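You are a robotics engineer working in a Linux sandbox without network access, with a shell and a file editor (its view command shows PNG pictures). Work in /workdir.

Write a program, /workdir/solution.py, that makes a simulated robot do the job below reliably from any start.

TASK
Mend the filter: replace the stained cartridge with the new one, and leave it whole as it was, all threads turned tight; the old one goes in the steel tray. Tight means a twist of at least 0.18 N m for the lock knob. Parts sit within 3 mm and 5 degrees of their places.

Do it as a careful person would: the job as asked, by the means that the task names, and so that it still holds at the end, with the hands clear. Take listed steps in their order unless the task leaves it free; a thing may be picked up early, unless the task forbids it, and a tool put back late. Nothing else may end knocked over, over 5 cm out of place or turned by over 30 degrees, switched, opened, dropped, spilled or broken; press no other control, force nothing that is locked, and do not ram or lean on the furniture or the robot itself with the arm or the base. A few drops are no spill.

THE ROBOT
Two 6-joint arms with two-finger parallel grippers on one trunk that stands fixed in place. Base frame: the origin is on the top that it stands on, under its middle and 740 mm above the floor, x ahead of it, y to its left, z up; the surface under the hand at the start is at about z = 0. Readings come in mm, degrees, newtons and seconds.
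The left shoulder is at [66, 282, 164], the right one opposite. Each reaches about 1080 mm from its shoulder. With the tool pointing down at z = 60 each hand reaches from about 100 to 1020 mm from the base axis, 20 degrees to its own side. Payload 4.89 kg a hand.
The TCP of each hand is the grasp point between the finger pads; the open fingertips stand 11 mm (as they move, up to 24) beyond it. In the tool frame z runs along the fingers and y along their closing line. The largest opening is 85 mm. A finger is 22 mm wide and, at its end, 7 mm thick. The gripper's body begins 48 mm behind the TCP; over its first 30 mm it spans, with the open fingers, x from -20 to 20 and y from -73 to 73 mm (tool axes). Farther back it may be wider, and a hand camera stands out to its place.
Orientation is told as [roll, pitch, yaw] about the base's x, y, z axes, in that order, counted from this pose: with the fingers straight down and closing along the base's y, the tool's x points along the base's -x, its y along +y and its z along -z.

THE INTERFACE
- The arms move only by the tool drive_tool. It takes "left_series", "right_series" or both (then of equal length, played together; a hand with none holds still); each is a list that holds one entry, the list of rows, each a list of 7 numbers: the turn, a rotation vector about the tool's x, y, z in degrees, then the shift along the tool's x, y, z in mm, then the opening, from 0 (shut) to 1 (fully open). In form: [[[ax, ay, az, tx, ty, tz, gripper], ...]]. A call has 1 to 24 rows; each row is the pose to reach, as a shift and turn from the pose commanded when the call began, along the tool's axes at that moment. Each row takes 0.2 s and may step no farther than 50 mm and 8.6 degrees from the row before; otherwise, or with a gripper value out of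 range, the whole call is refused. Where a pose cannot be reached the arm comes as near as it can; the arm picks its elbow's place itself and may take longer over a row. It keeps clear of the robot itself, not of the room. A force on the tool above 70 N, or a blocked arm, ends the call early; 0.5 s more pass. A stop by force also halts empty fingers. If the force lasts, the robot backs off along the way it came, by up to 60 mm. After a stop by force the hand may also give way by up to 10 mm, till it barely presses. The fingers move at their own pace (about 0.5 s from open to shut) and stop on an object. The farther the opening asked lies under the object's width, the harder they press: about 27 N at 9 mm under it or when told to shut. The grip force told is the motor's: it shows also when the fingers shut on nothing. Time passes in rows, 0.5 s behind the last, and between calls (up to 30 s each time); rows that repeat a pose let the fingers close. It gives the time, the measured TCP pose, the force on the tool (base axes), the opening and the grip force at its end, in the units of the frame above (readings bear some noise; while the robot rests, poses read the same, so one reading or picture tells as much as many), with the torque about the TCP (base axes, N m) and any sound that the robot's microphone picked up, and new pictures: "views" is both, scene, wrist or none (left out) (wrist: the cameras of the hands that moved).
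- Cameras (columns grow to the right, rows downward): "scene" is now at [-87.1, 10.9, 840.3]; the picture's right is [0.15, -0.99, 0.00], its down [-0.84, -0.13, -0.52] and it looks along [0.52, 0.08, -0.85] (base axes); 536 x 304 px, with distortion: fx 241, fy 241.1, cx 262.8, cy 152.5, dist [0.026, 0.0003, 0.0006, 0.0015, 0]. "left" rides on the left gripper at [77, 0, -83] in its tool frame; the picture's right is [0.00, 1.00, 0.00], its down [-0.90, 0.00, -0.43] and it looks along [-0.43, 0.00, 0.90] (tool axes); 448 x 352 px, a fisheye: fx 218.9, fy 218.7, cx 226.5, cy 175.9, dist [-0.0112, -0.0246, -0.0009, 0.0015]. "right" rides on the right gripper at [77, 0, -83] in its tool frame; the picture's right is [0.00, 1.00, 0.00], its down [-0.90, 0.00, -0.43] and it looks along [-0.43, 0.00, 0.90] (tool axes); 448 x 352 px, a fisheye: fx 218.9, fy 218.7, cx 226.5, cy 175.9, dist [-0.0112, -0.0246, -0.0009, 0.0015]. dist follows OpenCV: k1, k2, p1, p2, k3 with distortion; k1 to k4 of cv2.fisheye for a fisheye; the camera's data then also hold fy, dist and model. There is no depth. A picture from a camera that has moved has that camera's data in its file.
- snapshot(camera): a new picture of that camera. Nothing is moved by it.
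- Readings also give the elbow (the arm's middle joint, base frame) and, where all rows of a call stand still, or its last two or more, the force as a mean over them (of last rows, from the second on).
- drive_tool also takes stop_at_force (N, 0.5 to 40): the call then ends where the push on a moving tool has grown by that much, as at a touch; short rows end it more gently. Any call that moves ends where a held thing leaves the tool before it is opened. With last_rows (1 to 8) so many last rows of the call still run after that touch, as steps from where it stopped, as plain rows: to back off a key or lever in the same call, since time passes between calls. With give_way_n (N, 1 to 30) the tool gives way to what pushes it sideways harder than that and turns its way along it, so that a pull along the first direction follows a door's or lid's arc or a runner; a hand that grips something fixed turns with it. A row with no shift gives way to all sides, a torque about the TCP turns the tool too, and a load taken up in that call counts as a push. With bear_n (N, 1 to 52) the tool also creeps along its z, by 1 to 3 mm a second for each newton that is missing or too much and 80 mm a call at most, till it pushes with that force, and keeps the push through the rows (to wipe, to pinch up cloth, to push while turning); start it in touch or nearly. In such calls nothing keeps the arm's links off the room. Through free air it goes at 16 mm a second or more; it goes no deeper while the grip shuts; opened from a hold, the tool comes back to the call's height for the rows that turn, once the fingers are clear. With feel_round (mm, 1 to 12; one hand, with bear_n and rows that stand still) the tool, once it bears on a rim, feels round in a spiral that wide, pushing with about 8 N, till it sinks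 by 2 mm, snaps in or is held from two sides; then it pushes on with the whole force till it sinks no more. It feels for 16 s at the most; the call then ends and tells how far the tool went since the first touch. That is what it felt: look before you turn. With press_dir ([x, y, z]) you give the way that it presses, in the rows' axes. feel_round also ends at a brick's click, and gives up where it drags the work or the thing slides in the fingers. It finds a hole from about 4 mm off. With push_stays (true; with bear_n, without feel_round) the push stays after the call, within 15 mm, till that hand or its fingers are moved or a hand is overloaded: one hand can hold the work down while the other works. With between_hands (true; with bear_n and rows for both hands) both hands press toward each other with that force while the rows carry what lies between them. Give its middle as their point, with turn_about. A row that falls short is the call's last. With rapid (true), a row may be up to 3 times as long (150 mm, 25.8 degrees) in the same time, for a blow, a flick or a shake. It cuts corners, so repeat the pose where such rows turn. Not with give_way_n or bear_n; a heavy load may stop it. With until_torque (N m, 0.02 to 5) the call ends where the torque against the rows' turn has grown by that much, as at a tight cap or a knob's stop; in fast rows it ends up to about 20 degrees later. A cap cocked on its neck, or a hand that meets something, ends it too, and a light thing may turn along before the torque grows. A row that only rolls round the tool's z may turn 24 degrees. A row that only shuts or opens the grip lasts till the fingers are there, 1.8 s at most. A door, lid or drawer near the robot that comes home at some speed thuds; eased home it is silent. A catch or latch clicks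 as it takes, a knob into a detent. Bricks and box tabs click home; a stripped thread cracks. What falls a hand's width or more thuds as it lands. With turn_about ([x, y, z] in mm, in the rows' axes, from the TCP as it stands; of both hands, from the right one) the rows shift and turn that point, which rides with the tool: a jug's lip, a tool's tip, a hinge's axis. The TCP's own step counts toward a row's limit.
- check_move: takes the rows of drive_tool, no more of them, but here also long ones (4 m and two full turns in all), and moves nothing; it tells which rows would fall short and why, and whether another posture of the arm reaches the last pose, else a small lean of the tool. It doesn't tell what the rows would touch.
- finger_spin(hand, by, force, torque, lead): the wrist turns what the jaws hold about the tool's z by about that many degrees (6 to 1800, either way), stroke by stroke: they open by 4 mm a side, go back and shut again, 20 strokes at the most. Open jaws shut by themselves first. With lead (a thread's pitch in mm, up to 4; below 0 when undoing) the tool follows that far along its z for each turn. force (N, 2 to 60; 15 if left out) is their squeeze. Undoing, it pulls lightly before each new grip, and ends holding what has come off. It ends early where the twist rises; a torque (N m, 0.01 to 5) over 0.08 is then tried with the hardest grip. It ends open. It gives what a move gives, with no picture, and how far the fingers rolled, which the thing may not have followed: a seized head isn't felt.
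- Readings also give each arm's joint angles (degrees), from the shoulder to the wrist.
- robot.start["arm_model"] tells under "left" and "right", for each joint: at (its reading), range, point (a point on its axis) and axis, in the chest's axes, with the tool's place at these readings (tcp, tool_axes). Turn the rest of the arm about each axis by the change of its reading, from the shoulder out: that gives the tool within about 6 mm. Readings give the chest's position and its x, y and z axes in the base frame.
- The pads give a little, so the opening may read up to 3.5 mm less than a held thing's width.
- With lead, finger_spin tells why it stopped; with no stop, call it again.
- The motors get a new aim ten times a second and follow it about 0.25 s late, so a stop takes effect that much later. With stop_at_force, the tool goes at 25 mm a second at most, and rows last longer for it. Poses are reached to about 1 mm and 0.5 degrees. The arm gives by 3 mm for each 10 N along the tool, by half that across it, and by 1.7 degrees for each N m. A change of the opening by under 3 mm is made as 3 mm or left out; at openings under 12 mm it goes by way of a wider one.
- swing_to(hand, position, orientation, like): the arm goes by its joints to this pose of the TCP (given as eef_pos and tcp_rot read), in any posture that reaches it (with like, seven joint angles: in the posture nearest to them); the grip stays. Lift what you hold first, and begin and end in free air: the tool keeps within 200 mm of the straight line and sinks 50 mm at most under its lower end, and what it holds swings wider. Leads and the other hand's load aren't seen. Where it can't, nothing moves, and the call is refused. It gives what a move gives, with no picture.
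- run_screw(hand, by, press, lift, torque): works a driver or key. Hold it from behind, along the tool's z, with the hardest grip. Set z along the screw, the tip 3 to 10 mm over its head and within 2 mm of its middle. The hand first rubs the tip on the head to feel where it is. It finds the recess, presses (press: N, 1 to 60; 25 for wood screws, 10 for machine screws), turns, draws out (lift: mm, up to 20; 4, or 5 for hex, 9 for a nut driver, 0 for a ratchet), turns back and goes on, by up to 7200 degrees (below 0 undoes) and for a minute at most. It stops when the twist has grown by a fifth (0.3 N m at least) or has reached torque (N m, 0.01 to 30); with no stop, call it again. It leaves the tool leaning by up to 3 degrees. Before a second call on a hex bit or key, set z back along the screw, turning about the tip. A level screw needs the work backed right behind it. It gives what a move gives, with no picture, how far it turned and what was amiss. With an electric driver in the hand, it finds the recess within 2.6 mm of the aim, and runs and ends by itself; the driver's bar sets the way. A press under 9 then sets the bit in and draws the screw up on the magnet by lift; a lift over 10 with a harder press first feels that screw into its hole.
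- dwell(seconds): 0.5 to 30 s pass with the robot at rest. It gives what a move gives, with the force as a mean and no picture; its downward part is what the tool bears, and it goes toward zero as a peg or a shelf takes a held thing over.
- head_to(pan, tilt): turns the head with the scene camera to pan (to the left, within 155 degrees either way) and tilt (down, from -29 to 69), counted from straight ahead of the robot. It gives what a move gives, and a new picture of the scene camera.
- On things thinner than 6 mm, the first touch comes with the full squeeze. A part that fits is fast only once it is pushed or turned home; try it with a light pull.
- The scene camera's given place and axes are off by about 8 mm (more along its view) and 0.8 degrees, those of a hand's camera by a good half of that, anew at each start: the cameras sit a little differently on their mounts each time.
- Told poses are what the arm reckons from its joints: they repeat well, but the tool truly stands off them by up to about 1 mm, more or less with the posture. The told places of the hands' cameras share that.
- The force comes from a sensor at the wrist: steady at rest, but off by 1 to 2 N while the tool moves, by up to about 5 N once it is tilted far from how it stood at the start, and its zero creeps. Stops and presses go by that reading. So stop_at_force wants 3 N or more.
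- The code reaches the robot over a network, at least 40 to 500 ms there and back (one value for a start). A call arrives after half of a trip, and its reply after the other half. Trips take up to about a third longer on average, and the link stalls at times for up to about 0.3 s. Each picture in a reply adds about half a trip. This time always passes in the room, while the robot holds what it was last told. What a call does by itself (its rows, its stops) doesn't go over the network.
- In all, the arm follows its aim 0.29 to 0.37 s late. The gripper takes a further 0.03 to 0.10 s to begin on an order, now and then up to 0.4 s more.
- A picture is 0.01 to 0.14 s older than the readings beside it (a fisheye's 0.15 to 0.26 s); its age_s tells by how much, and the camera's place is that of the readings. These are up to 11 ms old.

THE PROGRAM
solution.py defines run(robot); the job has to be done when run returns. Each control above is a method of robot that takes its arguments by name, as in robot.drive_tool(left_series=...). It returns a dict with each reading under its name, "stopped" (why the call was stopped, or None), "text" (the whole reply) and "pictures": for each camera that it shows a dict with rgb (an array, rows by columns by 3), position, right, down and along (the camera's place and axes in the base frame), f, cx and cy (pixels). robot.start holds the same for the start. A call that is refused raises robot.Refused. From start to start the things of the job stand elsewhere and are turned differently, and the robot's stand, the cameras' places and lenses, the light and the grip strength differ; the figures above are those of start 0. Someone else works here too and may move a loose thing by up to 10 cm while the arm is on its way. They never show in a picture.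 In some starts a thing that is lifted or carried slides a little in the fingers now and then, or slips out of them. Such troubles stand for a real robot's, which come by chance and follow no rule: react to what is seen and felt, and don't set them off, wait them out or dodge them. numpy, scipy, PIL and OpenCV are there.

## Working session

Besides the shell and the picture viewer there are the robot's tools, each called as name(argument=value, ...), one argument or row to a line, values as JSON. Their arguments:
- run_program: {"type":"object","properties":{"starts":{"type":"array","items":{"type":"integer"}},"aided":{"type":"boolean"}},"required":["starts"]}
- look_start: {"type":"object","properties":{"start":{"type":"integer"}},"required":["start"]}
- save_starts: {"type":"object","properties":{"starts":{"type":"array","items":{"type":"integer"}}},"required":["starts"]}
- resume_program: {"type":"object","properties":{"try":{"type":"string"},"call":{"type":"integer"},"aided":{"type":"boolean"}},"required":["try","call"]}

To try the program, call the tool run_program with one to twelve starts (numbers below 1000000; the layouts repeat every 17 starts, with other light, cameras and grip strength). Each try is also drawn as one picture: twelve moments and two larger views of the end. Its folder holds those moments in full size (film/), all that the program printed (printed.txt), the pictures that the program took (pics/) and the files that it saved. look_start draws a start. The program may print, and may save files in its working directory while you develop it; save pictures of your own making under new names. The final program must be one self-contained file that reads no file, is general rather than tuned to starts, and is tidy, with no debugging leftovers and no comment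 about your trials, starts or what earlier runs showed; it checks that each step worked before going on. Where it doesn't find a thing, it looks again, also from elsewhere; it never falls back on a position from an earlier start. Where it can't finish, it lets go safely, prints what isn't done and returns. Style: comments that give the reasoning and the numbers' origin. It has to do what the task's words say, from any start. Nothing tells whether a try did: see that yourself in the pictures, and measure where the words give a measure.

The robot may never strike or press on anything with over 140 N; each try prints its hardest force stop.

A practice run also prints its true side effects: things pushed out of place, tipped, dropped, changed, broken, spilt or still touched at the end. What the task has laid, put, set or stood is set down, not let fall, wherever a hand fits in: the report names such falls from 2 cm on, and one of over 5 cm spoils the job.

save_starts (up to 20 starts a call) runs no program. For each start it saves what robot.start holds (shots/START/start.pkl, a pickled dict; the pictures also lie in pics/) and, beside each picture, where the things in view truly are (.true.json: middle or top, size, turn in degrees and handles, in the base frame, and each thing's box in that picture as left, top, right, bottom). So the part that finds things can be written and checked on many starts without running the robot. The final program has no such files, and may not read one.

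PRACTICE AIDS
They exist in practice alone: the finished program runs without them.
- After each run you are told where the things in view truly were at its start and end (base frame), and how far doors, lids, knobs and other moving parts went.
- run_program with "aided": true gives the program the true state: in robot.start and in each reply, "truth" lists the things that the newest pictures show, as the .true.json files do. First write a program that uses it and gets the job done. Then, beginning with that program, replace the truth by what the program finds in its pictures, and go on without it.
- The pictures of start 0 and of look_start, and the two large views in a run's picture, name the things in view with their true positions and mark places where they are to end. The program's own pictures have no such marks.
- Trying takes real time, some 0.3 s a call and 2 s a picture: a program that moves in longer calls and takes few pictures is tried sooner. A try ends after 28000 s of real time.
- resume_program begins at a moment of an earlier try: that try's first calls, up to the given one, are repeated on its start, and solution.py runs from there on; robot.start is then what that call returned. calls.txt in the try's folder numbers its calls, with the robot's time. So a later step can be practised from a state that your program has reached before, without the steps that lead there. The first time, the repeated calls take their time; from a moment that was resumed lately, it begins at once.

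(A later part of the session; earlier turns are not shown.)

```bash
cd /workdir; cat src/a_head.py src/c_bench.py src/d_hand.py; cat dev/harness.py dev/build.sh
```

```text
"""Mend a water filter: swap its stained cartridge for the new one.

The filter is a stack on an upright rod: cartridge, sealing collar (a push fit), housing and
lock knob (threaded). One hand takes the stack apart, stands the parts on free bench, puts the
old cartridge in the steel tray and builds the stack up again round the new one.

Each loose part has a black bore in the middle of its top. The hand camera finds that bore just
before each grip and again before the part goes on the rod; heights are found by touch.

Lengths are in mm, angles in degrees, forces in N and torques in N m, all in the base frame.
"""

from collections import namedtuple
from functools import cached_property

import cv2
import numpy as np
from scipy import ndimage
from scipy.optimize import least_squares
from scipy.spatial.transform import Rotation

# The kit, as measured on it.
#   colour: the map of View that shows its top;  radius: of the top, where it is gripped
#   widest, bore: radii;  seat: the height of its foot in the whole filter
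#   short: how far over its seat it stops until it is screwed or pressed home
#   grip: how far over its foot the fingertips stop, with the hand upright and with it leaning.
#         They keep off the bench, the collar's flange and the housing's cap. A cartridge is
#         taken by its last 9 mm, as the rod stands 58 mm out of it and would meet the palm.
Part = namedtuple("Part", "name colour radius widest height bore seat short grip")
KNOB = Part("lock knob", "black", 16.5, 17, 18, 3.9, 150, 7.5, (3, 3))
HOUSING = Part("housing", "pale", 21, 39, 126, 5.25, 24, 0, (111, 111))
COLLAR = Part("sealing collar", "blue", 15, 19, 18, 5.0, 107, 2, (6, 6))
OLD = Part("stained cartridge", "brown", 27, 27, 75, 5.3, 32, 0, (66.4, 40))
NEW = Part("new cartridge", "blue", 27, 27, 75, 5.3, 32, 0, (66.4, 40))
ROD_TIP = 165
PITCH = 1.25                # M8, right-handed
TRAY_HALF, TRAY_FLOOR, TRAY_RIM = 64, 4, 28

TIGHT = 0.32                # about twice the 0.18 asked for, so that it holds whatever the sensor errs
CARRY = ROD_TIP + 17        # height of a carried part's foot: room for it to slide in the fingers
TRAVEL = 240                # height of the empty hand: its fingertips pass over all of the kit
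LOOKOUT = 390               # height for looking about: well over the leaflets, which are 265 high
PALM_ON_ROD = ROD_TIP - 48  # TCP height at which the palm meets the rod


class Trouble(Exception):
    """The job can't go on."""


class Amiss(Trouble):
    """A part isn't where it should be: it is to be found, and the step done again."""


def ramp(x, low, high):
    """0 at low, 1 at high and even in between: a threshold with a soft edge."""
    return np.clip((x - low) / (high - low), 0, 1).astype(np.float32)


def heading(degrees):
    return np.stack([np.cos(np.radians(degrees)), np.sin(np.radians(degrees))], -1)


def wrap(degrees):
    return (degrees + 180) % 360 - 180


def at(xy, z):
    """Points at height z over the places xy."""
    xy = np.asarray(xy, float)[..., :2]
    return np.concatenate([xy, np.full(xy.shape[:-1] + (1,), float(z))], -1)


def apart(a, b):
    """The level distance between places."""
    return np.linalg.norm(np.asarray(a)[..., :2] - np.asarray(b)[..., :2], axis=-1)


def top_of(part):
    return part.seat + part.height


# ----------------------------------------------------------------------------------- room

def fingertip(width):
    """How far the fingertips stand beyond the TCP: the linkage swings them out as it shuts."""
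    return np.interp(width, [0, 16, 33, 54, 70, 85], [24, 24, 23, 20.6, 17, 11])


def hand_points(width):
    """Points that fill the hand at this opening, in its own axes."""
    def box(x, y, z, spacing=12):
        sides = [np.linspace(a, b, int(abs(b - a) / spacing) + 2) for a, b in (x, y, z)]
        return np.stack(np.meshgrid(*sides), -1).reshape(-1, 3)

    half, tip = width / 2, fingertip(width)
    finger = np.vstack([box((-11, 11), (half, half + 8), (tip, tip - 15)),
                        box((-12, 12), (half, half + 14), (tip - 15, tip - 37)),
                        box((-19, 19), (half, half + 28), (tip - 45, -48))])
    body = box((-40, 40), (-40, 40), (-78, -180), 20)
    return np.vstack([finger, finger * [1, -1, 1], body[np.hypot(body[:, 0], body[:, 1]) < 46],
                      box((-20, 20), (-half - 30, half + 30), (-48, -78), 15),  # palm and knuckles
                      box((40, 97), (-20, 20), (-68, -110), 15),                # camera
                      box((-55, 55), (-55, 55), (-190, -280), 30)])             # wrist


class Bench:
    """What stands where. Known things are sets of upright cylinders (x, y, radius, foot, top);
    everything else is the ground on which no picture showed bare bench."""

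    def __init__(self, axis, spout):
        self.grid = Grid(axis - [330, 520], axis + [250, 520], 5)
        self.rest = None
        # Toward the spout's foot and to the left of that: the base with its lugs, the stack,
        # the spout's block, inlet and riser, its arch and its outlet.
        shape = [(0, 0, 63, 0, 24), (0, 72, 13, 0, 12), (0, -72, 13, 0, 12), (0, 0, 39, 0, 168),
                 (76, 0, 24, 0, 32), (76, 28, 12, 0, 24), (76, 0, 9, 0, 140), (76, -90, 10, 102, 140)]
        shape += [(76, side, 10, 125, 142) for side in range(-10, -90, -10)]
        self.things = {"filter": self.turned(shape, axis, spout)}

    @staticmethod
    def turned(shape, place, turn):
        shape = np.array(shape, float)
        shape[:, :2] = place + shape[:, :1] * heading(turn) + shape[:, 1:2] * heading(turn + 90)
        return shape

    def set_part(self, part, place):
        self.things[part] = self.turned([(0, 0, part.widest, 0, part.height)], place, 0)

    def set_tray(self, place, turn):
        wall = [(TRAY_HALF, along, 5, 0, TRAY_RIM) for along in np.linspace(-60, 60, 11)]
        self.things["tray"] = np.vstack([self.turned(wall, place, turn + side) for side in range(0, 360, 90)])
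        self.tray_floor = self.turned([(0, 0, TRAY_HALF, 0, TRAY_FLOOR)], place, 0)

    def map_rest(self, views):
        """Ground is free where any view shows bare bench or one of the known things on it."""
        free = np.zeros(self.grid.xy.shape[:2], bool)
        for view in views:
            explained = view.bare.astype(np.uint8)
            for x, y, radius, foot, top in np.vstack([*self.things.values(), self.tray_floor]):
                rim = [x, y] + (radius + 20) * heading(np.arange(0, 360, 30))  # 20: its shadow
                outline = view.project(np.vstack([at(rim, foot), at(rim, top)])).astype(np.int32)
                if foot == 0 and top < 40:  # a tall thing hides ground that other views must tell
                    cv2.fillConvexPoly(explained, cv2.convexHull(outline), 1)
            free |= view.sample(explained & view.lit, at(self.grid.xy, 0)) > 0.5
        for x, y, radius, foot, _ in np.vstack(list(self.things.values())):
            free |= (apart(self.grid.xy, (x, y)) < radius + 22) & (foot == 0)
        free = ~ndimage.binary_opening(~np.pad(free, 2))[2:-2, 2:-2]
        free[[0, -1]] = free[:, [0, -1]] = False
        self.rest = (ndimage.distance_transform_edt(free) - ndimage.distance_transform_edt(~free)) * self.grid.cell

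    def clearance(self, points, without=None):
        """Each point's distance from everything but one part. The things of the other kits
        are up to 50 high and the leaflets lean back, so the rest is taken to narrow upward."""
        cells = np.moveaxis((points[..., :2] - self.grid.xy[0, 0]) / self.grid.cell, -1, 0)
        room = ndimage.map_coordinates(self.rest, cells, order=1, mode="nearest")
        room = room + 0.35 * np.maximum(points[..., 2] - 50, 0)
        for x, y, radius, foot, top in np.vstack([v for k, v in self.things.items() if k is not without]):
            beside = np.maximum(apart(points, (x, y)) - radius, 0)
            over = np.maximum(np.maximum(points[..., 2] - top, foot - points[..., 2]), 0)
            room = np.minimum(room, np.hypot(beside, over))
        return room


# --------------------------------------------------------------------------------- moving

def tool_axes(yaw, lean=0.0, roll=0.0):
    """A lean tips the wrist toward the bearing yaw, which brings the camera over the fingers."""
    return Rotation.from_euler("xyz", [roll, lean, yaw], degrees=True).as_matrix() @ np.diag([-1.0, 1.0, -1.0])


Pose = namedtuple("Pose", "place yaw lean opening")


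class Hand:
    """One arm. Rows count from the commanded pose, which the robot doesn't tell, so that is
    kept here as aim. Its yaw isn't wrapped: the wrist has under a full turn of travel."""

    ROLL = 162  # of the wrist's 175 degrees to either side

    def __init__(self, robot, side):
        self.robot, self.side, self.sign = robot, side, 1 if side == "left" else -1
        first_joint = robot.start["arm_model"][side]["point"][0]
        self.base = (robot.start["chest position"] + first_joint @ np.array(robot.start["chest axes"]))[:2]
        self.holds, self.heard = None, ""
        self.read(robot.start)
        self.aim = Pose(self.place, 0.0, 0.0, 85.0)
        self.resync()

    def read(self, reply):
        def reading(name):
            return np.array(reply[f"{self.side}_{name}"], float)

        self.place, self.force, self.width = reading("eef_pos"), reading("contact_force"), reading("grip_width")
        self.twist, self.pictures = reading("moment")[2], reply.get("pictures")
        self.heard += "".join(line for line in reply["text"].splitlines() if line.startswith("heard"))
        roll, lean, yaw = reading("tcp_rot")
        joints = reading("joint angles")
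        rough = self.sign * (joints[-1] - joints[0])
        self.axes, self.yaw = tool_axes(yaw, lean, roll), rough + wrap(yaw - rough)

    def resync(self, turn=True):
        """Take the commanded pose from the readings; the arm gives by 0.3 mm a newton along
        the tool and by half that across it."""
        give = self.axes @ ([0.15, 0.15, 0.3] * (self.force @ self.axes))
        self.aim = self.aim._replace(place=self.place - give)
        if turn:
            self.aim, self.aim_axes = self.aim._replace(yaw=self.yaw), self.axes

    def middle_yaw(self, place):
        """The yaw at which the wrist is in the middle of its travel, with the tool over place.
        The wrist stands 133 mm beside the plane of the arm."""
        x, y = place[:2] - self.base
        return np.degrees(np.arctan2(y, x) + self.sign * np.arcsin(min(1, 133.3 / np.hypot(x, y))))

    def reachable_yaw(self, yaw, place):
        middle = self.middle_yaw(place)
        return middle + np.clip(wrap(yaw - middle), -self.ROLL, self.ROLL)

    def outside(self, places, radius=270):
        """Places moved out from the arm's base to where the upright tool reaches them."""
        places = np.array(places, float)
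        stretch = np.maximum(1, radius / apart(places, self.base))[..., None]
        places[..., :2] = self.base + (places[..., :2] - self.base) * stretch
        return places

    def line(self, start, end, step):
        """Poses from start to end, within a row's limits and not cutting close by the arm's base."""
        turn = np.hypot(end.yaw - start.yaw, end.lean - start.lean)
        count = int(max(1, np.ceil(np.linalg.norm(end.place - start.place) / step), np.ceil(turn / 8)))
        radius = min(270, apart(start.place, self.base), apart(end.place, self.base))
        while True:
            places = self.outside(np.linspace(start.place, end.place, count + 1), radius)
            if np.linalg.norm(np.diff(places, axis=0), axis=1).max() < 48:
                break
            count += 1
        yaws, leans = np.linspace(start.yaw, end.yaw, count + 1), np.linspace(start.lean, end.lean, count + 1)
        return [Pose(*pose, end.opening) for pose in zip(places, yaws, leans)][1:]

    def series(self, rows):
        return {f"{self.side}_series": [[[float(value) for value in row] for row in rows]]}

    def rows(self, poses):
        return [[*Rotation.from_matrix(self.aim_axes.T @ tool_axes(pose.yaw, pose.lean)).as_rotvec(degrees=True),
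                 *(pose.place - self.aim.place) @ self.aim_axes, min(1, pose.opening / 85)] for pose in poses]

    def can_reach(self, *ends):
        poses = [self.aim]
        for end in ends:
            poses += self.line(poses[-1], end, 45)
        poses = poses[::-1][::len(poses) // 24 + 1][::-1]
        return "fall short" not in self.robot.check_move(**self.series(self.rows(poses)))["text"]

    def drive(self, rows, end, **options):
        """One call, which should bring the hand to end. False if something stopped it on the way."""
        reply = self.robot.drive_tool(**self.series(rows), **options)
        self.read(reply)
        shifted = np.any(end.place != self.aim.place)
        self.aim, self.aim_axes = end, tool_axes(end.yaw, end.lean)
        stopped = reply["stopped"]
        turned_off = np.degrees(Rotation.from_matrix(self.axes.T @ self.aim_axes).magnitude())
        short = "bear_n" not in options and (np.linalg.norm(self.place - end.place) > 10 or turned_off > 4)
        if stopped or short or "bear_n" in options:
            self.resync(turn=turned_off > 0.5)
        elif shifted and np.linalg.norm(self.force) < 3:  # keeps aim from drifting off the true command
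            self.aim = end._replace(place=end.place + 0.35 * (self.place - end.place))
        if self.holds and self.width < 2 * self.holds.radius - 6:  # the pads give by 3.5 at most
            part, self.holds = self.holds, None
            raise Amiss(f"the {part.name} slipped out of the fingers")
        if (stopped and not options) or (short and not stopped):
            raise Trouble(f"the {self.side} arm didn't get to its aim ({stopped or 'out of reach'})")
        return not stopped

    def move(self, place=None, step=45, rest=0, stop_at_force=None, **changes):
        """Go straight to a pose; what isn't named stays. False if it touched something first."""
        end = self.aim._replace(place=self.aim.place if place is None else np.array(place, float), **changes)
        poses = self.line(self.aim, end, step) + [end] * rest
        options = {"stop_at_force": stop_at_force} if stop_at_force else {}
        return all(self.drive(self.rows(batch), batch[-1], **options)
                   for batch in (poses[i:i + 24] for i in range(0, len(poses), 24)))

    def to_height(self, z, **how):
        return self.move(at(self.aim.place, z), **how)

    def lower(self, z, step=10):
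        """Go down by feel; False if it touched. 4.5 N is clear of the sensor's 2 N in motion."""
        return z > self.aim.place[2] or self.to_height(z, stop_at_force=4.5, step=step)

    def touch(self, due, beyond):
        """Go down till it touches, in slow short rows near the height due. False if it doesn't."""
        return not (self.lower(due + 4) and self.lower(due - beyond, step=1.5))

    def settle(self, place):
        """In free air, nudge the hand till it is within its joints' half millimetre of play."""
        for _ in range(3):
            self.move(place)
            if apart(self.place, place) < 0.55:
                return

    def roll(self, by, pitch=0.0, step=23, **options):
        """Turn the upright tool counterclockwise, rising as a thread of that pitch would."""
        turns = np.linspace(0, by, int(np.ceil(abs(by) / step)) + 1)[1:]
        rows = [[0, 0, -turn, 0, 0, -pitch * turn / 360, min(1, self.aim.opening / 85)] for turn in turns]
        end = self.aim._replace(place=self.aim.place + [0, 0, pitch * by / 360], yaw=self.aim.yaw + by)
        return not rows or self.drive(rows, end, **options)

    def bear(self, force, **options):
        """Push along the fingers with this force, for some 3 s."""
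        self.drive(self.rows([self.aim] * 14), self.aim, bear_n=force, **options)

    def open(self, opening):
        self.holds = None
        self.move(opening=opening)

    def grip(self, part):
        """Shut the fingers and tell whether they stopped on something of the part's width."""
        self.move(opening=0, rest=1)
        self.holds = part if abs(self.width - 2 * part.radius) < 4 else None
        return self.holds is part

    def pull(self):
        """Tell whether the held thing is fast: if it is, 3 mm of pull take about 8 N."""
        place, force = self.aim.place, self.force[2]
        self.move(place + [0, 0, 3])
        fast = self.force[2] < force - 3
        self.move(place)
        return fast

    def picture(self):
        """A still row comes first, as the arm lags and a picture is older than its readings."""
        self.drive(self.rows([self.aim]), self.aim, views="wrist")
        return self.pictures[self.side]


# ======================================================================= development harness
import pickle as _pk, sys as _sys, time as _time, builtins as _bi
np.set_printoptions(precision=2, suppress=True, linewidth=200)
def _log(*a):
    with open('log.txt', 'a') as f: _bi.print(*a, file=f)
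def print(*a):
    _bi.print(*a); _log('PRINT', *a)
_SKIP = {'drive', '<genexpr>', '_w', 'call', '<lambda>', '<listcomp>', 'attempt', 'run', '_chain', 'move', 'to_height'}
def _chain():
    f, out = _sys._getframe(1), []
    while f and f.f_code.co_name != 'run':
        if f.f_code.co_name not in _SKIP: out.append(f.f_code.co_name)
        f = f.f_back
    return '/'.join(out[::-1])
def _fmt(v):
    if isinstance(v, Part): return v.name
    if isinstance(v, (View, Grid, Job, Hand, Calibration, Bench)): return ''
    if isinstance(v, Pose): return f'Pose({v.place},{v.yaw:.0f},{v.lean:.0f},{v.opening:.0f})'
    if isinstance(v, (list, tuple)): return '[' + ' '.join(x for x in map(_fmt, v) if x) + ']'
    if isinstance(v, (float, np.floating)): return f'{v:.2f}'
    if callable(v): return ''
    return str(v)
def _trace(fn):
    def _w(*a, **k):
        r = fn(*a, **k); _log('   #', fn.__name__, _fmt(a), '->', _fmt(r)); return r
    _w.__name__ = fn.__name__
    return _w
for _n in 'fit_hole fit_knob find_upright find_tray spout_bearing'.split(): globals()[_n] = _trace(globals()[_n])
Job.plan = _trace(Job.plan); Job.note = _trace(Job.note)
def _after(cls, name, what):
    fn = getattr(cls, name)
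    def _w(self, *a, **k):
        r = fn(self, *a, **k); _log('   ##', name, _fmt(a), what(self, *a), _fmt(r)); return r
    setattr(cls, name, _w)
_after(Calibration, 'solve', lambda s: f'{s.mount} {[_fmt(v) for v in s.marks.values()]} n={len(s.sightings)}')
_after(Job, 'centre_on_knob', lambda s: s.axis)
_after(Job, 'feel_for', lambda s, p: _fmt(s.on_rod.get(p, np.nan) - p.seat))
_after(Job, 'close_in', lambda s, *a: _fmt(s.off_centre))
_after(Job, 'tighten', lambda s: s.hand.twist)
_after(Job, 'survey', lambda s: _pk.dump((s.bench.rest, s.bench.grid.xy, list(s.bench.things.values())), open('bench.pk', 'wb')))
_NAMES = ('lock knob', 'filter housing', 'sealing collar', 'stained cartridge', 'new cartridge', 'steel tray')
HOOK = None
_JOB = []
_after(Job, '__init__', lambda s, r: _JOB.append(s))
def _held(r, h):
    part = _JOB and _JOB[0].hand.holds
    for t in r.get('truth') or []:
        if part and t['name'].endswith(part.name):
            return f"HELD {part.name.split()[0]} {np.round(np.array(t['centre']) - r[h+'_eef_pos'], 1).tolist()} tilt {t.get('tilt')}"
    return ''
class _Proxy:
    def __init__(s, robot): s._r = robot; s.n = 0; s.calls = 0; s.start = robot.start; s.Refused = robot.Refused
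    def __getattr__(s, name):
        fn = getattr(s._r, name)
        def call(**k):
            where = _chain()
            if HOOK: HOOK(s, name, k, where)
            r = fn(**k); s.calls += 1
            h = 'right' if 'right_series' in k or k.get('hand') == 'right' else 'left'
            if name == 'check_move':
                _log(f'{s.calls:4d}', where, r['text'].replace('\n', ' | ')[:110]); return r
            st = r['stopped'] or ''
            if "row's line" in st: st = 'TOUCH'
            more = [l for l in r['text'].split('\n') if l and not l.startswith(('left', 'right', 'chest', 'head', 't:', 'stop', 'pict'))]
            _log(f"{s.calls:4d} {where} t={r['t']} p={r[h+'_eef_pos']} r={r[h+'_tcp_rot']} F={r[h+'_contact_force']} M={r[h+'_moment'][2]} w={r[h+'_grip_width']} {st}", more or '', _held(r, h))
            for cam, pic in (r.get('pictures') or {}).items():
                s.n += 1; tag = f"{s.n:02d}_" + '-'.join(w for w in where.split('/') if w not in ('look', 'picture', 'look_from'))[-30:]
                _pk.dump(dict(pic=pic, p=np.array(r[h+'_eef_pos']), rot=r[h+'_tcp_rot'], w=r[h+'_grip_width'], truth=r.get('truth')), open(tag + '.pkl', 'wb'))
                _log('   PIC', tag, *[f"{t['name'].split()[0]}:{[int(c) for c in t['centre']]}{'/tilt%d' % t['tilt'] if t.get('tilt') else ''}" for t in r.get('truth') or [] if t['name'] in _NAMES])
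            return r
        return call
_run = run
def run(robot):
    _run(_Proxy(robot))
#!/bin/bash
# build.sh [dev [extra.py]] : concatenates the pieces into solution.py
cd /workdir
cat src/a_head.py src/b_vision.py src/c_bench.py src/d_hand.py src/e_job.py > solution.py
if [ "$1" = dev ]; then cat dev/harness.py >> solution.py; shift; for f in "$@"; do cat $f >> solution.py; done; fi
python -c "import ast;ast.parse(open('/workdir/solution.py').read())" && python -m pyflakes solution.py 2>/dev/null; wc -l solution.py
```

```bash
cd /workdir; cat src/b_vision.py; for s in 1 4; do echo == $s; tail -14 runs/020_start$s/log.txt | cut -c1-260; done
```

```text
# ---------------------------------------------------------------------------------- seeing

class View:
    """A picture and its camera. mount is the camera's error on its mount: a shift (mm) and
    a turn (degrees), both in the camera's own axes."""

    def __init__(self, picture, mount=np.zeros(6)):
        self.picture = picture
        self.rgb = picture["rgb"].astype(np.float32)
        self.set_mount(mount)

    def set_mount(self, mount):
        told = [self.picture[axis] for axis in ("right", "down", "along")]
        told = Rotation.from_matrix(told).as_matrix()
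        self.eye = np.array(self.picture["position"], float) + mount[:3] @ told
        self.axes = Rotation.from_rotvec(mount[3:], degrees=True).as_matrix() @ told

    def project(self, points):
        lens = self.picture
        q = (np.asarray(points, float) - self.eye) @ self.axes.T
        side = np.hypot(q[..., 0], q[..., 1]) + 1e-9
        angle = np.minimum(np.arctan2(side, q[..., 2]), 1.25)  # all beyond lies outside the picture
        if lens["model"] == "fisheye":
            t, terms = angle, lens["dist"]
        else:
            t, terms = np.tan(angle), lens["dist"][:2]
        scale = t * (1 + sum(k * t ** (2 * i + 2) for i, k in enumerate(terms))) / side
        return np.stack([lens["f"] * q[..., 0] * scale + lens["cx"],
                         lens["fy"] * q[..., 1] * scale + lens["cy"]], -1)

    def sample(self, image, points, method=cv2.INTER_LINEAR):
        """What a map of this picture holds at a 2-D array of points; 0 outside the picture."""
        pixels = self.project(points).astype(np.float32)
        return cv2.remap(np.asarray(image, np.float32), pixels[..., 0], pixels[..., 1], method)

    def pixel_size(self, point):
        return np.linalg.norm(self.eye - point) / self.picture["f"]

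    @cached_property
    def lit(self):
        """The pixels inside the fisheye's black border."""
        rows, columns = np.indices(self.rgb.shape[:2])
        off_centre = np.hypot(columns - self.picture["cx"], rows - self.picture["cy"])
        return (off_centre < 0.97 * self.picture["f"]) | (self.picture["model"] != "fisheye")

    @cached_property
    def relative(self):
        """The colours over the bench's own, which takes out exposure and colour cast."""
        ahead = Grid((100, self.eye[1] - 500), (460, self.eye[1] + 500), 8)
        colours = self.sample(self.rgb, at(ahead.xy, 0)).reshape(-1, 3)
        grey = (colours.min(1) > 70) & (colours.max(1) < 1.5 * colours.min(1))
        bench = np.median(colours[grey], axis=0) if grey.sum() > 20 else 160.0
        return (self.rgb + 2) / bench

    @cached_property
    def light(self):
        return np.log(cv2.GaussianBlur(self.relative, (0, 0), 1.0)).mean(axis=2)

    @cached_property
    def tint(self):
        colour = np.log(cv2.GaussianBlur(self.relative, (0, 0), 1.4))
        return np.linalg.norm(colour - colour.mean(axis=2, keepdims=True), axis=2)

    @cached_property
    def bare(self):
        """Bare bench: the large patches of the bench's tint with no edge in them. Soft shadows
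        change the light by under 1.5 % a pixel, the outlines of things by much more."""
        slope = np.hypot(*np.gradient(self.light))
        plain = (slope < 0.015) & (self.tint < 0.055) & (self.light > -0.6) & (self.light < 0.22) & self.lit
        labels, _ = ndimage.label(ndimage.binary_opening(plain, iterations=2))
        return (labels > 0) & (np.bincount(labels.ravel())[labels] > 2500)

    @cached_property
    def black(self):
        return ramp(self.relative.max(axis=2), 0.8, 0.6) * self.lit * (1 - self.blue)

    @cached_property
    def white(self):
        return ramp(self.relative.min(axis=2), 1.0, 1.12) * self.lit

    @cached_property
    def pale(self):
        """White at its dullest: seen against the window, the bench is as bright."""
        return ramp(self.relative.min(axis=2), 0.7, 0.9) * ramp(self.tint, 0.16, 0.1) * self.lit

    @cached_property
    def blue(self):
        return ramp(self.relative[..., 2] / self.relative[..., 0], 1.4, 1.8) * (self.rgb[..., 2] > 45)

    @cached_property
    def brown(self):
        return ramp(self.relative[..., 0] / self.relative[..., 2], 1.12, 1.22) * (self.rgb[..., 0] > 30)


class Grid:
    """A level raster onto which pictures are laid out at a chosen height, so that round
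    things show round and in their true size."""

    def __init__(self, low, high, cell):
        self.cell = cell
        self.xy = np.stack(np.meshgrid(np.arange(low[0], high[0], cell),
                                       np.arange(low[1], high[1], cell), indexing="ij"), -1)

    def offsets(self, reach):
        n = int(reach / self.cell) + 1
        return np.moveaxis(np.mgrid[-n:n + 1, -n:n + 1], 0, -1) * self.cell

    @staticmethod
    def mean(layer, stencil):
        kernel = (stencil / stencil.sum()).astype(np.float32)
        return cv2.filter2D(layer.astype(np.float32), -1, kernel, borderType=cv2.BORDER_CONSTANT)

    def ring(self, view, image, z, inner, outer):
        """For each cell, the mean of a picture's map over a level ring round it."""
        radius = np.linalg.norm(self.offsets(outer), axis=-1)
        layer = view.sample(image, at(self.xy, z))
        return np.maximum(self.mean(layer, (radius >= inner) & (radius <= outer)), 0)

    def peaks(self, score, least, spacing, most=4):
        found, score = [], score.copy()
        while len(found) < most and score.max() >= least:
            place = self.xy[np.unravel_index(score.argmax(), score.shape)].astype(float)
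            found.append((float(score.max()), place))
            score[apart(self.xy, place) < spacing] = 0
        return found


def filter_score(view, grid):
    """A lone black knob over a white cap over a white base, with bare bench round it."""
    knob = grid.ring(view, view.black, 160, 6, 14) * ramp(grid.ring(view, view.black, 160, 32, 44), 0.3, 0.1)
    return (knob * grid.ring(view, view.white, 132, 27, 37) * np.sqrt(grid.ring(view, view.white, 24, 45, 58))
            * ramp(grid.ring(view, view.bare, 0, 90, 130), 0.0, 0.3))


def spout_bearing(views, axis):
    """The spout stands on a white block beside the base, square to the base's two lugs."""
    angles = np.arange(0, 360, 3.0)
    def whiteness(turn, radii, z):
        points = at(axis + heading(angles + turn)[:, None] * np.array(radii)[:, None], z)
        return np.mean([view.sample(view.white, points).mean(axis=1) for view in views], axis=0)
    block = sum(whiteness(turn, (70, 78, 86), 22) for turn in (-9, 0, 9)) / 3
    lugs = sum(whiteness(turn, (68, 73, 78), 6) for turn in (-90, 90)) / 2
    return angles[np.argmax(ndimage.gaussian_filter1d(block + lugs, 1, mode="wrap"))]


def find_tray(views, grid, empty=True):
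    """The steel tray mirrors the room, so it is known by its shape: four straight walls in a
    square, bare bench round them and, while it is empty, a plain floor. Gives (score, middle, turn)."""
    plane = at(grid.xy, 16)  # half way up the walls, whose upper and lower edges both show
    edges, bare, seen = 0, 0, 1e-3
    for view in views:
        shown = view.sample(view.lit, plane) > 0.99
        slope = np.stack(np.gradient(view.sample(view.light, plane), grid.cell), -1)
        size = np.linalg.norm(slope, axis=-1, keepdims=True) + 1e-6
        across = slope / size * np.sqrt(ramp(size, 0.004, 0.015)) * shown[..., None]
        edges = edges + across[..., :, None] * across[..., None, :]
        bare, seen = bare + view.sample(view.bare, plane), seen + shown
    edges = edges / seen[..., None, None]
    radius = np.linalg.norm(grid.offsets(125), axis=-1)
    likely = ramp(grid.mean(bare / seen, (radius > 100) & (radius < 125)), 0.05, 0.25)
    if empty:
        likely *= ramp(grid.mean(edges[..., 0, 0] + edges[..., 1, 1], radius < 48), 0.75, 0.35)
    offsets, best = grid.offsets(90), (0.0, None, None)
    for turn in range(0, 90, 5):
        score = likely
        for side in range(0, 360, 90):
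            out, along = heading(turn + side), heading(turn + side + 90)
            wall = (abs(offsets @ out - 63) < 7) & (abs(offsets @ along) < 55)
            score = score * np.maximum(grid.mean(edges @ out @ out - edges @ along @ along, wall), 0) ** 0.25
        for value, place in grid.peaks(score, best[0], 1, most=1):
            best = (value, place, turn)
    return best


def radial_edges(view, centre, z, radii, inside):
    """Going outward from a dark middle in 48 directions, where the picture gets half as
    bright as it will be. inside tells how many of the radii lie safely in the dark."""
    points = at(centre + heading(np.arange(48) * 7.5)[:, None] * radii[:, None], z)
    values = view.sample(view.rgb.max(axis=2), points, cv2.INTER_CUBIC)
    dark, bright = np.median(values[:, :inside]), np.percentile(values, 92, axis=1)
    half, ray = (dark + bright) / 2, np.arange(48)
    k = np.maximum(np.argmax(values > half[:, None], axis=1), 1)
    share = np.clip((half - values[ray, k - 1]) / (values[ray, k] - values[ray, k - 1] + 1e-6), 0, 1)
    edges = points[ray, k - 1] + share[:, None] * (points[ray, k] - points[ray, k - 1])
    return edges[:, :2], dark / (np.median(bright) + 1)


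def fit_hole(view, part, guess, z):
    """The middle of the black bore in a part's top at height z, or None if none shows there."""
    centre = np.array(guess[:2], float)
    pixel = view.pixel_size(at(centre, z))
    for _ in range(4):
        edges, darkness = radial_edges(view, centre, z, np.linspace(0, part.bore + 1 + 3 * pixel, 40), 6)
        fit = least_squares(lambda c: apart(edges, c) - c[2], [*centre, part.bore],
                            loss="cauchy", f_scale=0.3 * pixel)
        centre = fit.x[:2]
    round_enough = np.percentile(abs(fit.fun), 75) < 0.25 + 0.5 * pixel
    right_size = abs(fit.x[2] - part.bore) < 0.6 + 0.5 * pixel
    if round_enough and right_size and darkness < 0.7 and apart(centre, guess) < part.bore:
        return centre
    return None


def fit_knob(view, guess, z):
    """The knob's middle from its outline, for when the rod's bright tip fills its bore. The
    outline is the top disc swept toward the camera down to the foot."""
    centre = np.array(guess[:2], float)
    shrink = KNOB.height / (view.eye[2] - z + KNOB.height) * np.linspace(0, 1, 9)[:, None]
    for _ in range(5):
        sweep = (view.eye[:2] - centre) * shrink
        reach = KNOB.radius + np.linalg.norm(sweep[-1]) + 4 + 3 * view.pixel_size(at(centre, z))
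        edges, darkness = radial_edges(view, centre, z, np.linspace(9, reach, 80), 8)
        fit = least_squares(lambda c: (apart(edges, (c[:2] + sweep)[:, None]) - c[2] * (1 - shrink)).min(axis=0),
                            [*centre, KNOB.radius], loss="cauchy", f_scale=0.5)
        centre = fit.x[:2]
    good = np.percentile(abs(fit.fun), 70) < 1.5 and abs(fit.x[2] - KNOB.radius) < 2.5 and darkness < 0.7
    return centre if good else None


def find_upright(view, part, near, reach, floor=0):
    """The places within reach of near where the part may stand, the likeliest first: a disc of
    its colour and size at the height of its top, with a dark bore in the middle."""
    grid, z = Grid(near - reach - 60, near + reach + 60, 1.5), floor + part.height
    colour, value = getattr(view, part.colour), view.rgb.max(axis=2)
    bore = grid.ring(view, value, z, 0, 2.5) / (grid.ring(view, value, z, part.bore + 2, part.bore + 5) + 1)
    score = grid.ring(view, colour, z, part.bore + 2, part.radius - 2) * (1 - np.minimum(bore, 1))
    if part is HOUSING:  # its outline may not show, but no print has so wide a blank round a dot
        score *= ramp(grid.ring(view, colour, z, part.bore + 3, part.widest - 6), 0.75, 0.92)
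    else:
        score *= ramp(grid.ring(view, colour, z, part.widest + 6, part.widest + 12), 0.9, 0.4)
    return grid.peaks(score * (apart(grid.xy, near) < reach), 0.25, 20)


def find_bore(view, part, near, reach, floor=0):
    """The exact middle of an upright part within reach of near, or None."""
    guesses = [near] + [place for _, place in find_upright(view, part, near, reach, floor)]
    bores = (fit_hole(view, part, guess, floor + part.height) for guess in guesses)
    return next((bore for bore in bores if bore is not None), None)


class Calibration:
    """The hand camera sits up to some mm and half a degree off its told pose, more than the
    parts' play on the rod. Sightings of marks that stand still, taken with the wrist rolled
    to several sides, give both that error and where the marks truly are."""

    def __init__(self):
        self.mount, self.marks, self.sightings = np.zeros(6), {}, []

    def add(self, mark, view, point, error):
        """The mark seems to be at point in this view, to within error mm."""
        self.marks.setdefault(mark, point)
        self.sightings.append((mark, view, view.project(point), error / view.pixel_size(point)))

    def solve(self):
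        names = list(self.marks)

        def misfit(state):
            self.mount = state[:6].copy()
            for name, place in zip(names, state[6:].reshape(-1, 2)):
                self.marks[name] = at(place, self.marks[name][2])
            errors = [self.mount / [3, 3, 3, 0.3, 0.3, 0.3]]  # the spread the camera's data allow
            for mark, view, pixel, error in self.sightings:
                view.set_mount(self.mount)
                errors.append((view.project(self.marks[mark]) - pixel) / error)
            return np.concatenate(errors)

        first = np.concatenate([self.mount] + [self.marks[name][:2] for name in names])
        misfit(least_squares(misfit, first, loss="soft_l1").x)
== 1
 102 remove/park/set_down/touch/lower t=204.6 p=[159.8, -135.8, 137.3] r=[-0.2, 0.0, 3.2] F=[0.2, -0.5, -0.6] M=0.0 w=42.0   HELD housing [0.2, 0.8, -70.3] tilt 0
 103 remove/park/set_down/touch/lower t=206.4 p=[159.8, -135.6, 133.0] r=[-0.2, 0.0, 3.2] F=[0.2, -0.6, 0.9] M=0.02 w=42.0 TOUCH  HELD housing [0.2, 0.6, -70.0] tilt 0
   # note [housing [ 159.8 -135.6  133. ]] -> None
 104 remove/park/set_down/open t=207.5 p=[159.8, -135.6, 132.9] r=[-0.2, 0.0, 3.2] F=[0.0, -0.3, 1.2] M=0.02 w=64.1   
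 105 remove/park/set_down t=208.5 p=[159.8, -134.7, 169.4] r=[-0.1, 0.0, 3.2] F=[0.3, -0.7, -0.1] M=-0.02 w=64.1   
 106 remove/park/set_down/look/picture t=209.4 p=[159.8, -135.0, 169.1] r=[0.0, 0.0, 3.2] F=[0.2, -0.6, 0.1] M=-0.02 w=64.1   
   PIC 13_remove-park-set_down new:[207, 19, 38] filter:[160, -135, 63] lock:[284, -85, 9] stained:[355, 70, 70]
   # find_upright [housing [ 159.8 -135.6] 15 0.00] -> [[0.66 [ 159.8 -137.1]]]
   # fit_hole [housing [ 159.8 -135.6] 126.00] -> [ 160.71 -135.17]
   # note [housing [ 160.71 -135.17]] -> None
 107 remove/calibrate/roll t=211.0 p=[159.8, -135.0, 169.0] r=[0.0, 0.0, 52.7] F=[0.1, -1.1, 0.1] M=0.0 w=64.1   
PRINT Stopped: the left arm didn't get to its aim (out of reach). Not done: take off the housing; take off the sealing collar; put the stained cartridge in the steel tray; put in the new cartridge; press on the sealing collar; put on the housing; screw the loc
 108 let_go/open t=212.2 p=[159.8, -135.0, 169.0] r=[0.0, 0.0, 52.6] F=[0.2, -1.2, 0.0] M=0.01 w=85.2   
 109 let_go t=213.4 p=[159.5, -134.9, 240.1] r=[-0.1, 0.1, 52.6] F=[0.0, -0.5, 0.4] M=-0.01 w=85.2   
== 4
 103 remove/park/set_down/touch/lower t=209.5 p=[159.6, -140.1, 137.3] r=[-0.1, 0.1, 0.1] F=[-0.1, 0.1, -1.3] M=0.01 w=42.0   HELD housing [-0.6, 0.1, -70.3] tilt 0
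 104 remove/park/set_down/touch/lower t=211.3 p=[159.4, -139.9, 133.5] r=[-0.1, 0.1, 0.1] F=[0.3, 0.7, -0.1] M=0.02 w=42.0 TOUCH  HELD housing [-0.4, -0.1, -70.5] tilt 0
   # note [housing [ 159.4 -139.9  133.5]] -> None
 105 remove/park/set_down/open t=212.5 p=[159.5, -139.9, 133.5] r=[-0.1, 0.1, 0.1] F=[0.0, 0.1, 0.1] M=0.02 w=64.1   
 106 remove/park/set_down t=213.6 p=[159.3, -139.5, 169.3] r=[-0.1, 0.1, 0.1] F=[0.4, -0.2, -0.6] M=-0.02 w=64.1   
 107 remove/park/set_down/look/picture t=214.6 p=[159.4, -139.7, 169.1] r=[-0.1, 0.1, 0.1] F=[0.0, -0.1, -0.4] M=-0.01 w=64.1   
   PIC 13_remove-park-set_down new:[383, -87, 38] filter:[159, -140, 63] lock:[229, -30, 9] stained:[355, 70, 70] steel:[283, 219, 14]
   # find_upright [housing [ 159.4 -139.9] 15 0.00] -> [[0.75 [ 156.4 -139.9]]]
   # fit_hole [housing [ 159.4 -139.9] 126.00] -> [ 158.73 -139.81]
   # note [housing [ 158.73 -139.81]] -> None
 108 remove/calibrate/roll t=216.2 p=[159.4, -139.6, 169.0] r=[0.0, 0.1, 44.9] F=[0.1, 0.1, -0.8] M=-0.02 w=64.1   
PRINT Stopped: the left arm didn't get to its aim (out of reach). Not done: take off the housing; take off the sealing collar; put the stained cartridge in the steel tray; put in the new cartridge; press on the sealing collar; put on the housing; screw the loc
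 109 let_go/open t=217.9 p=[159.4, -139.6, 168.9] r=[0.0, 0.1, 44.9] F=[0.4, 0.0, -0.6] M=-0.01 w=85.2   
 110 let_go t=219.1 p=[159.5, -139.7, 239.6] r=[-0.1, 0.2, 44.9] F=[-0.1, 0.3, -0.9] M=-0.02 w=85.2   
```

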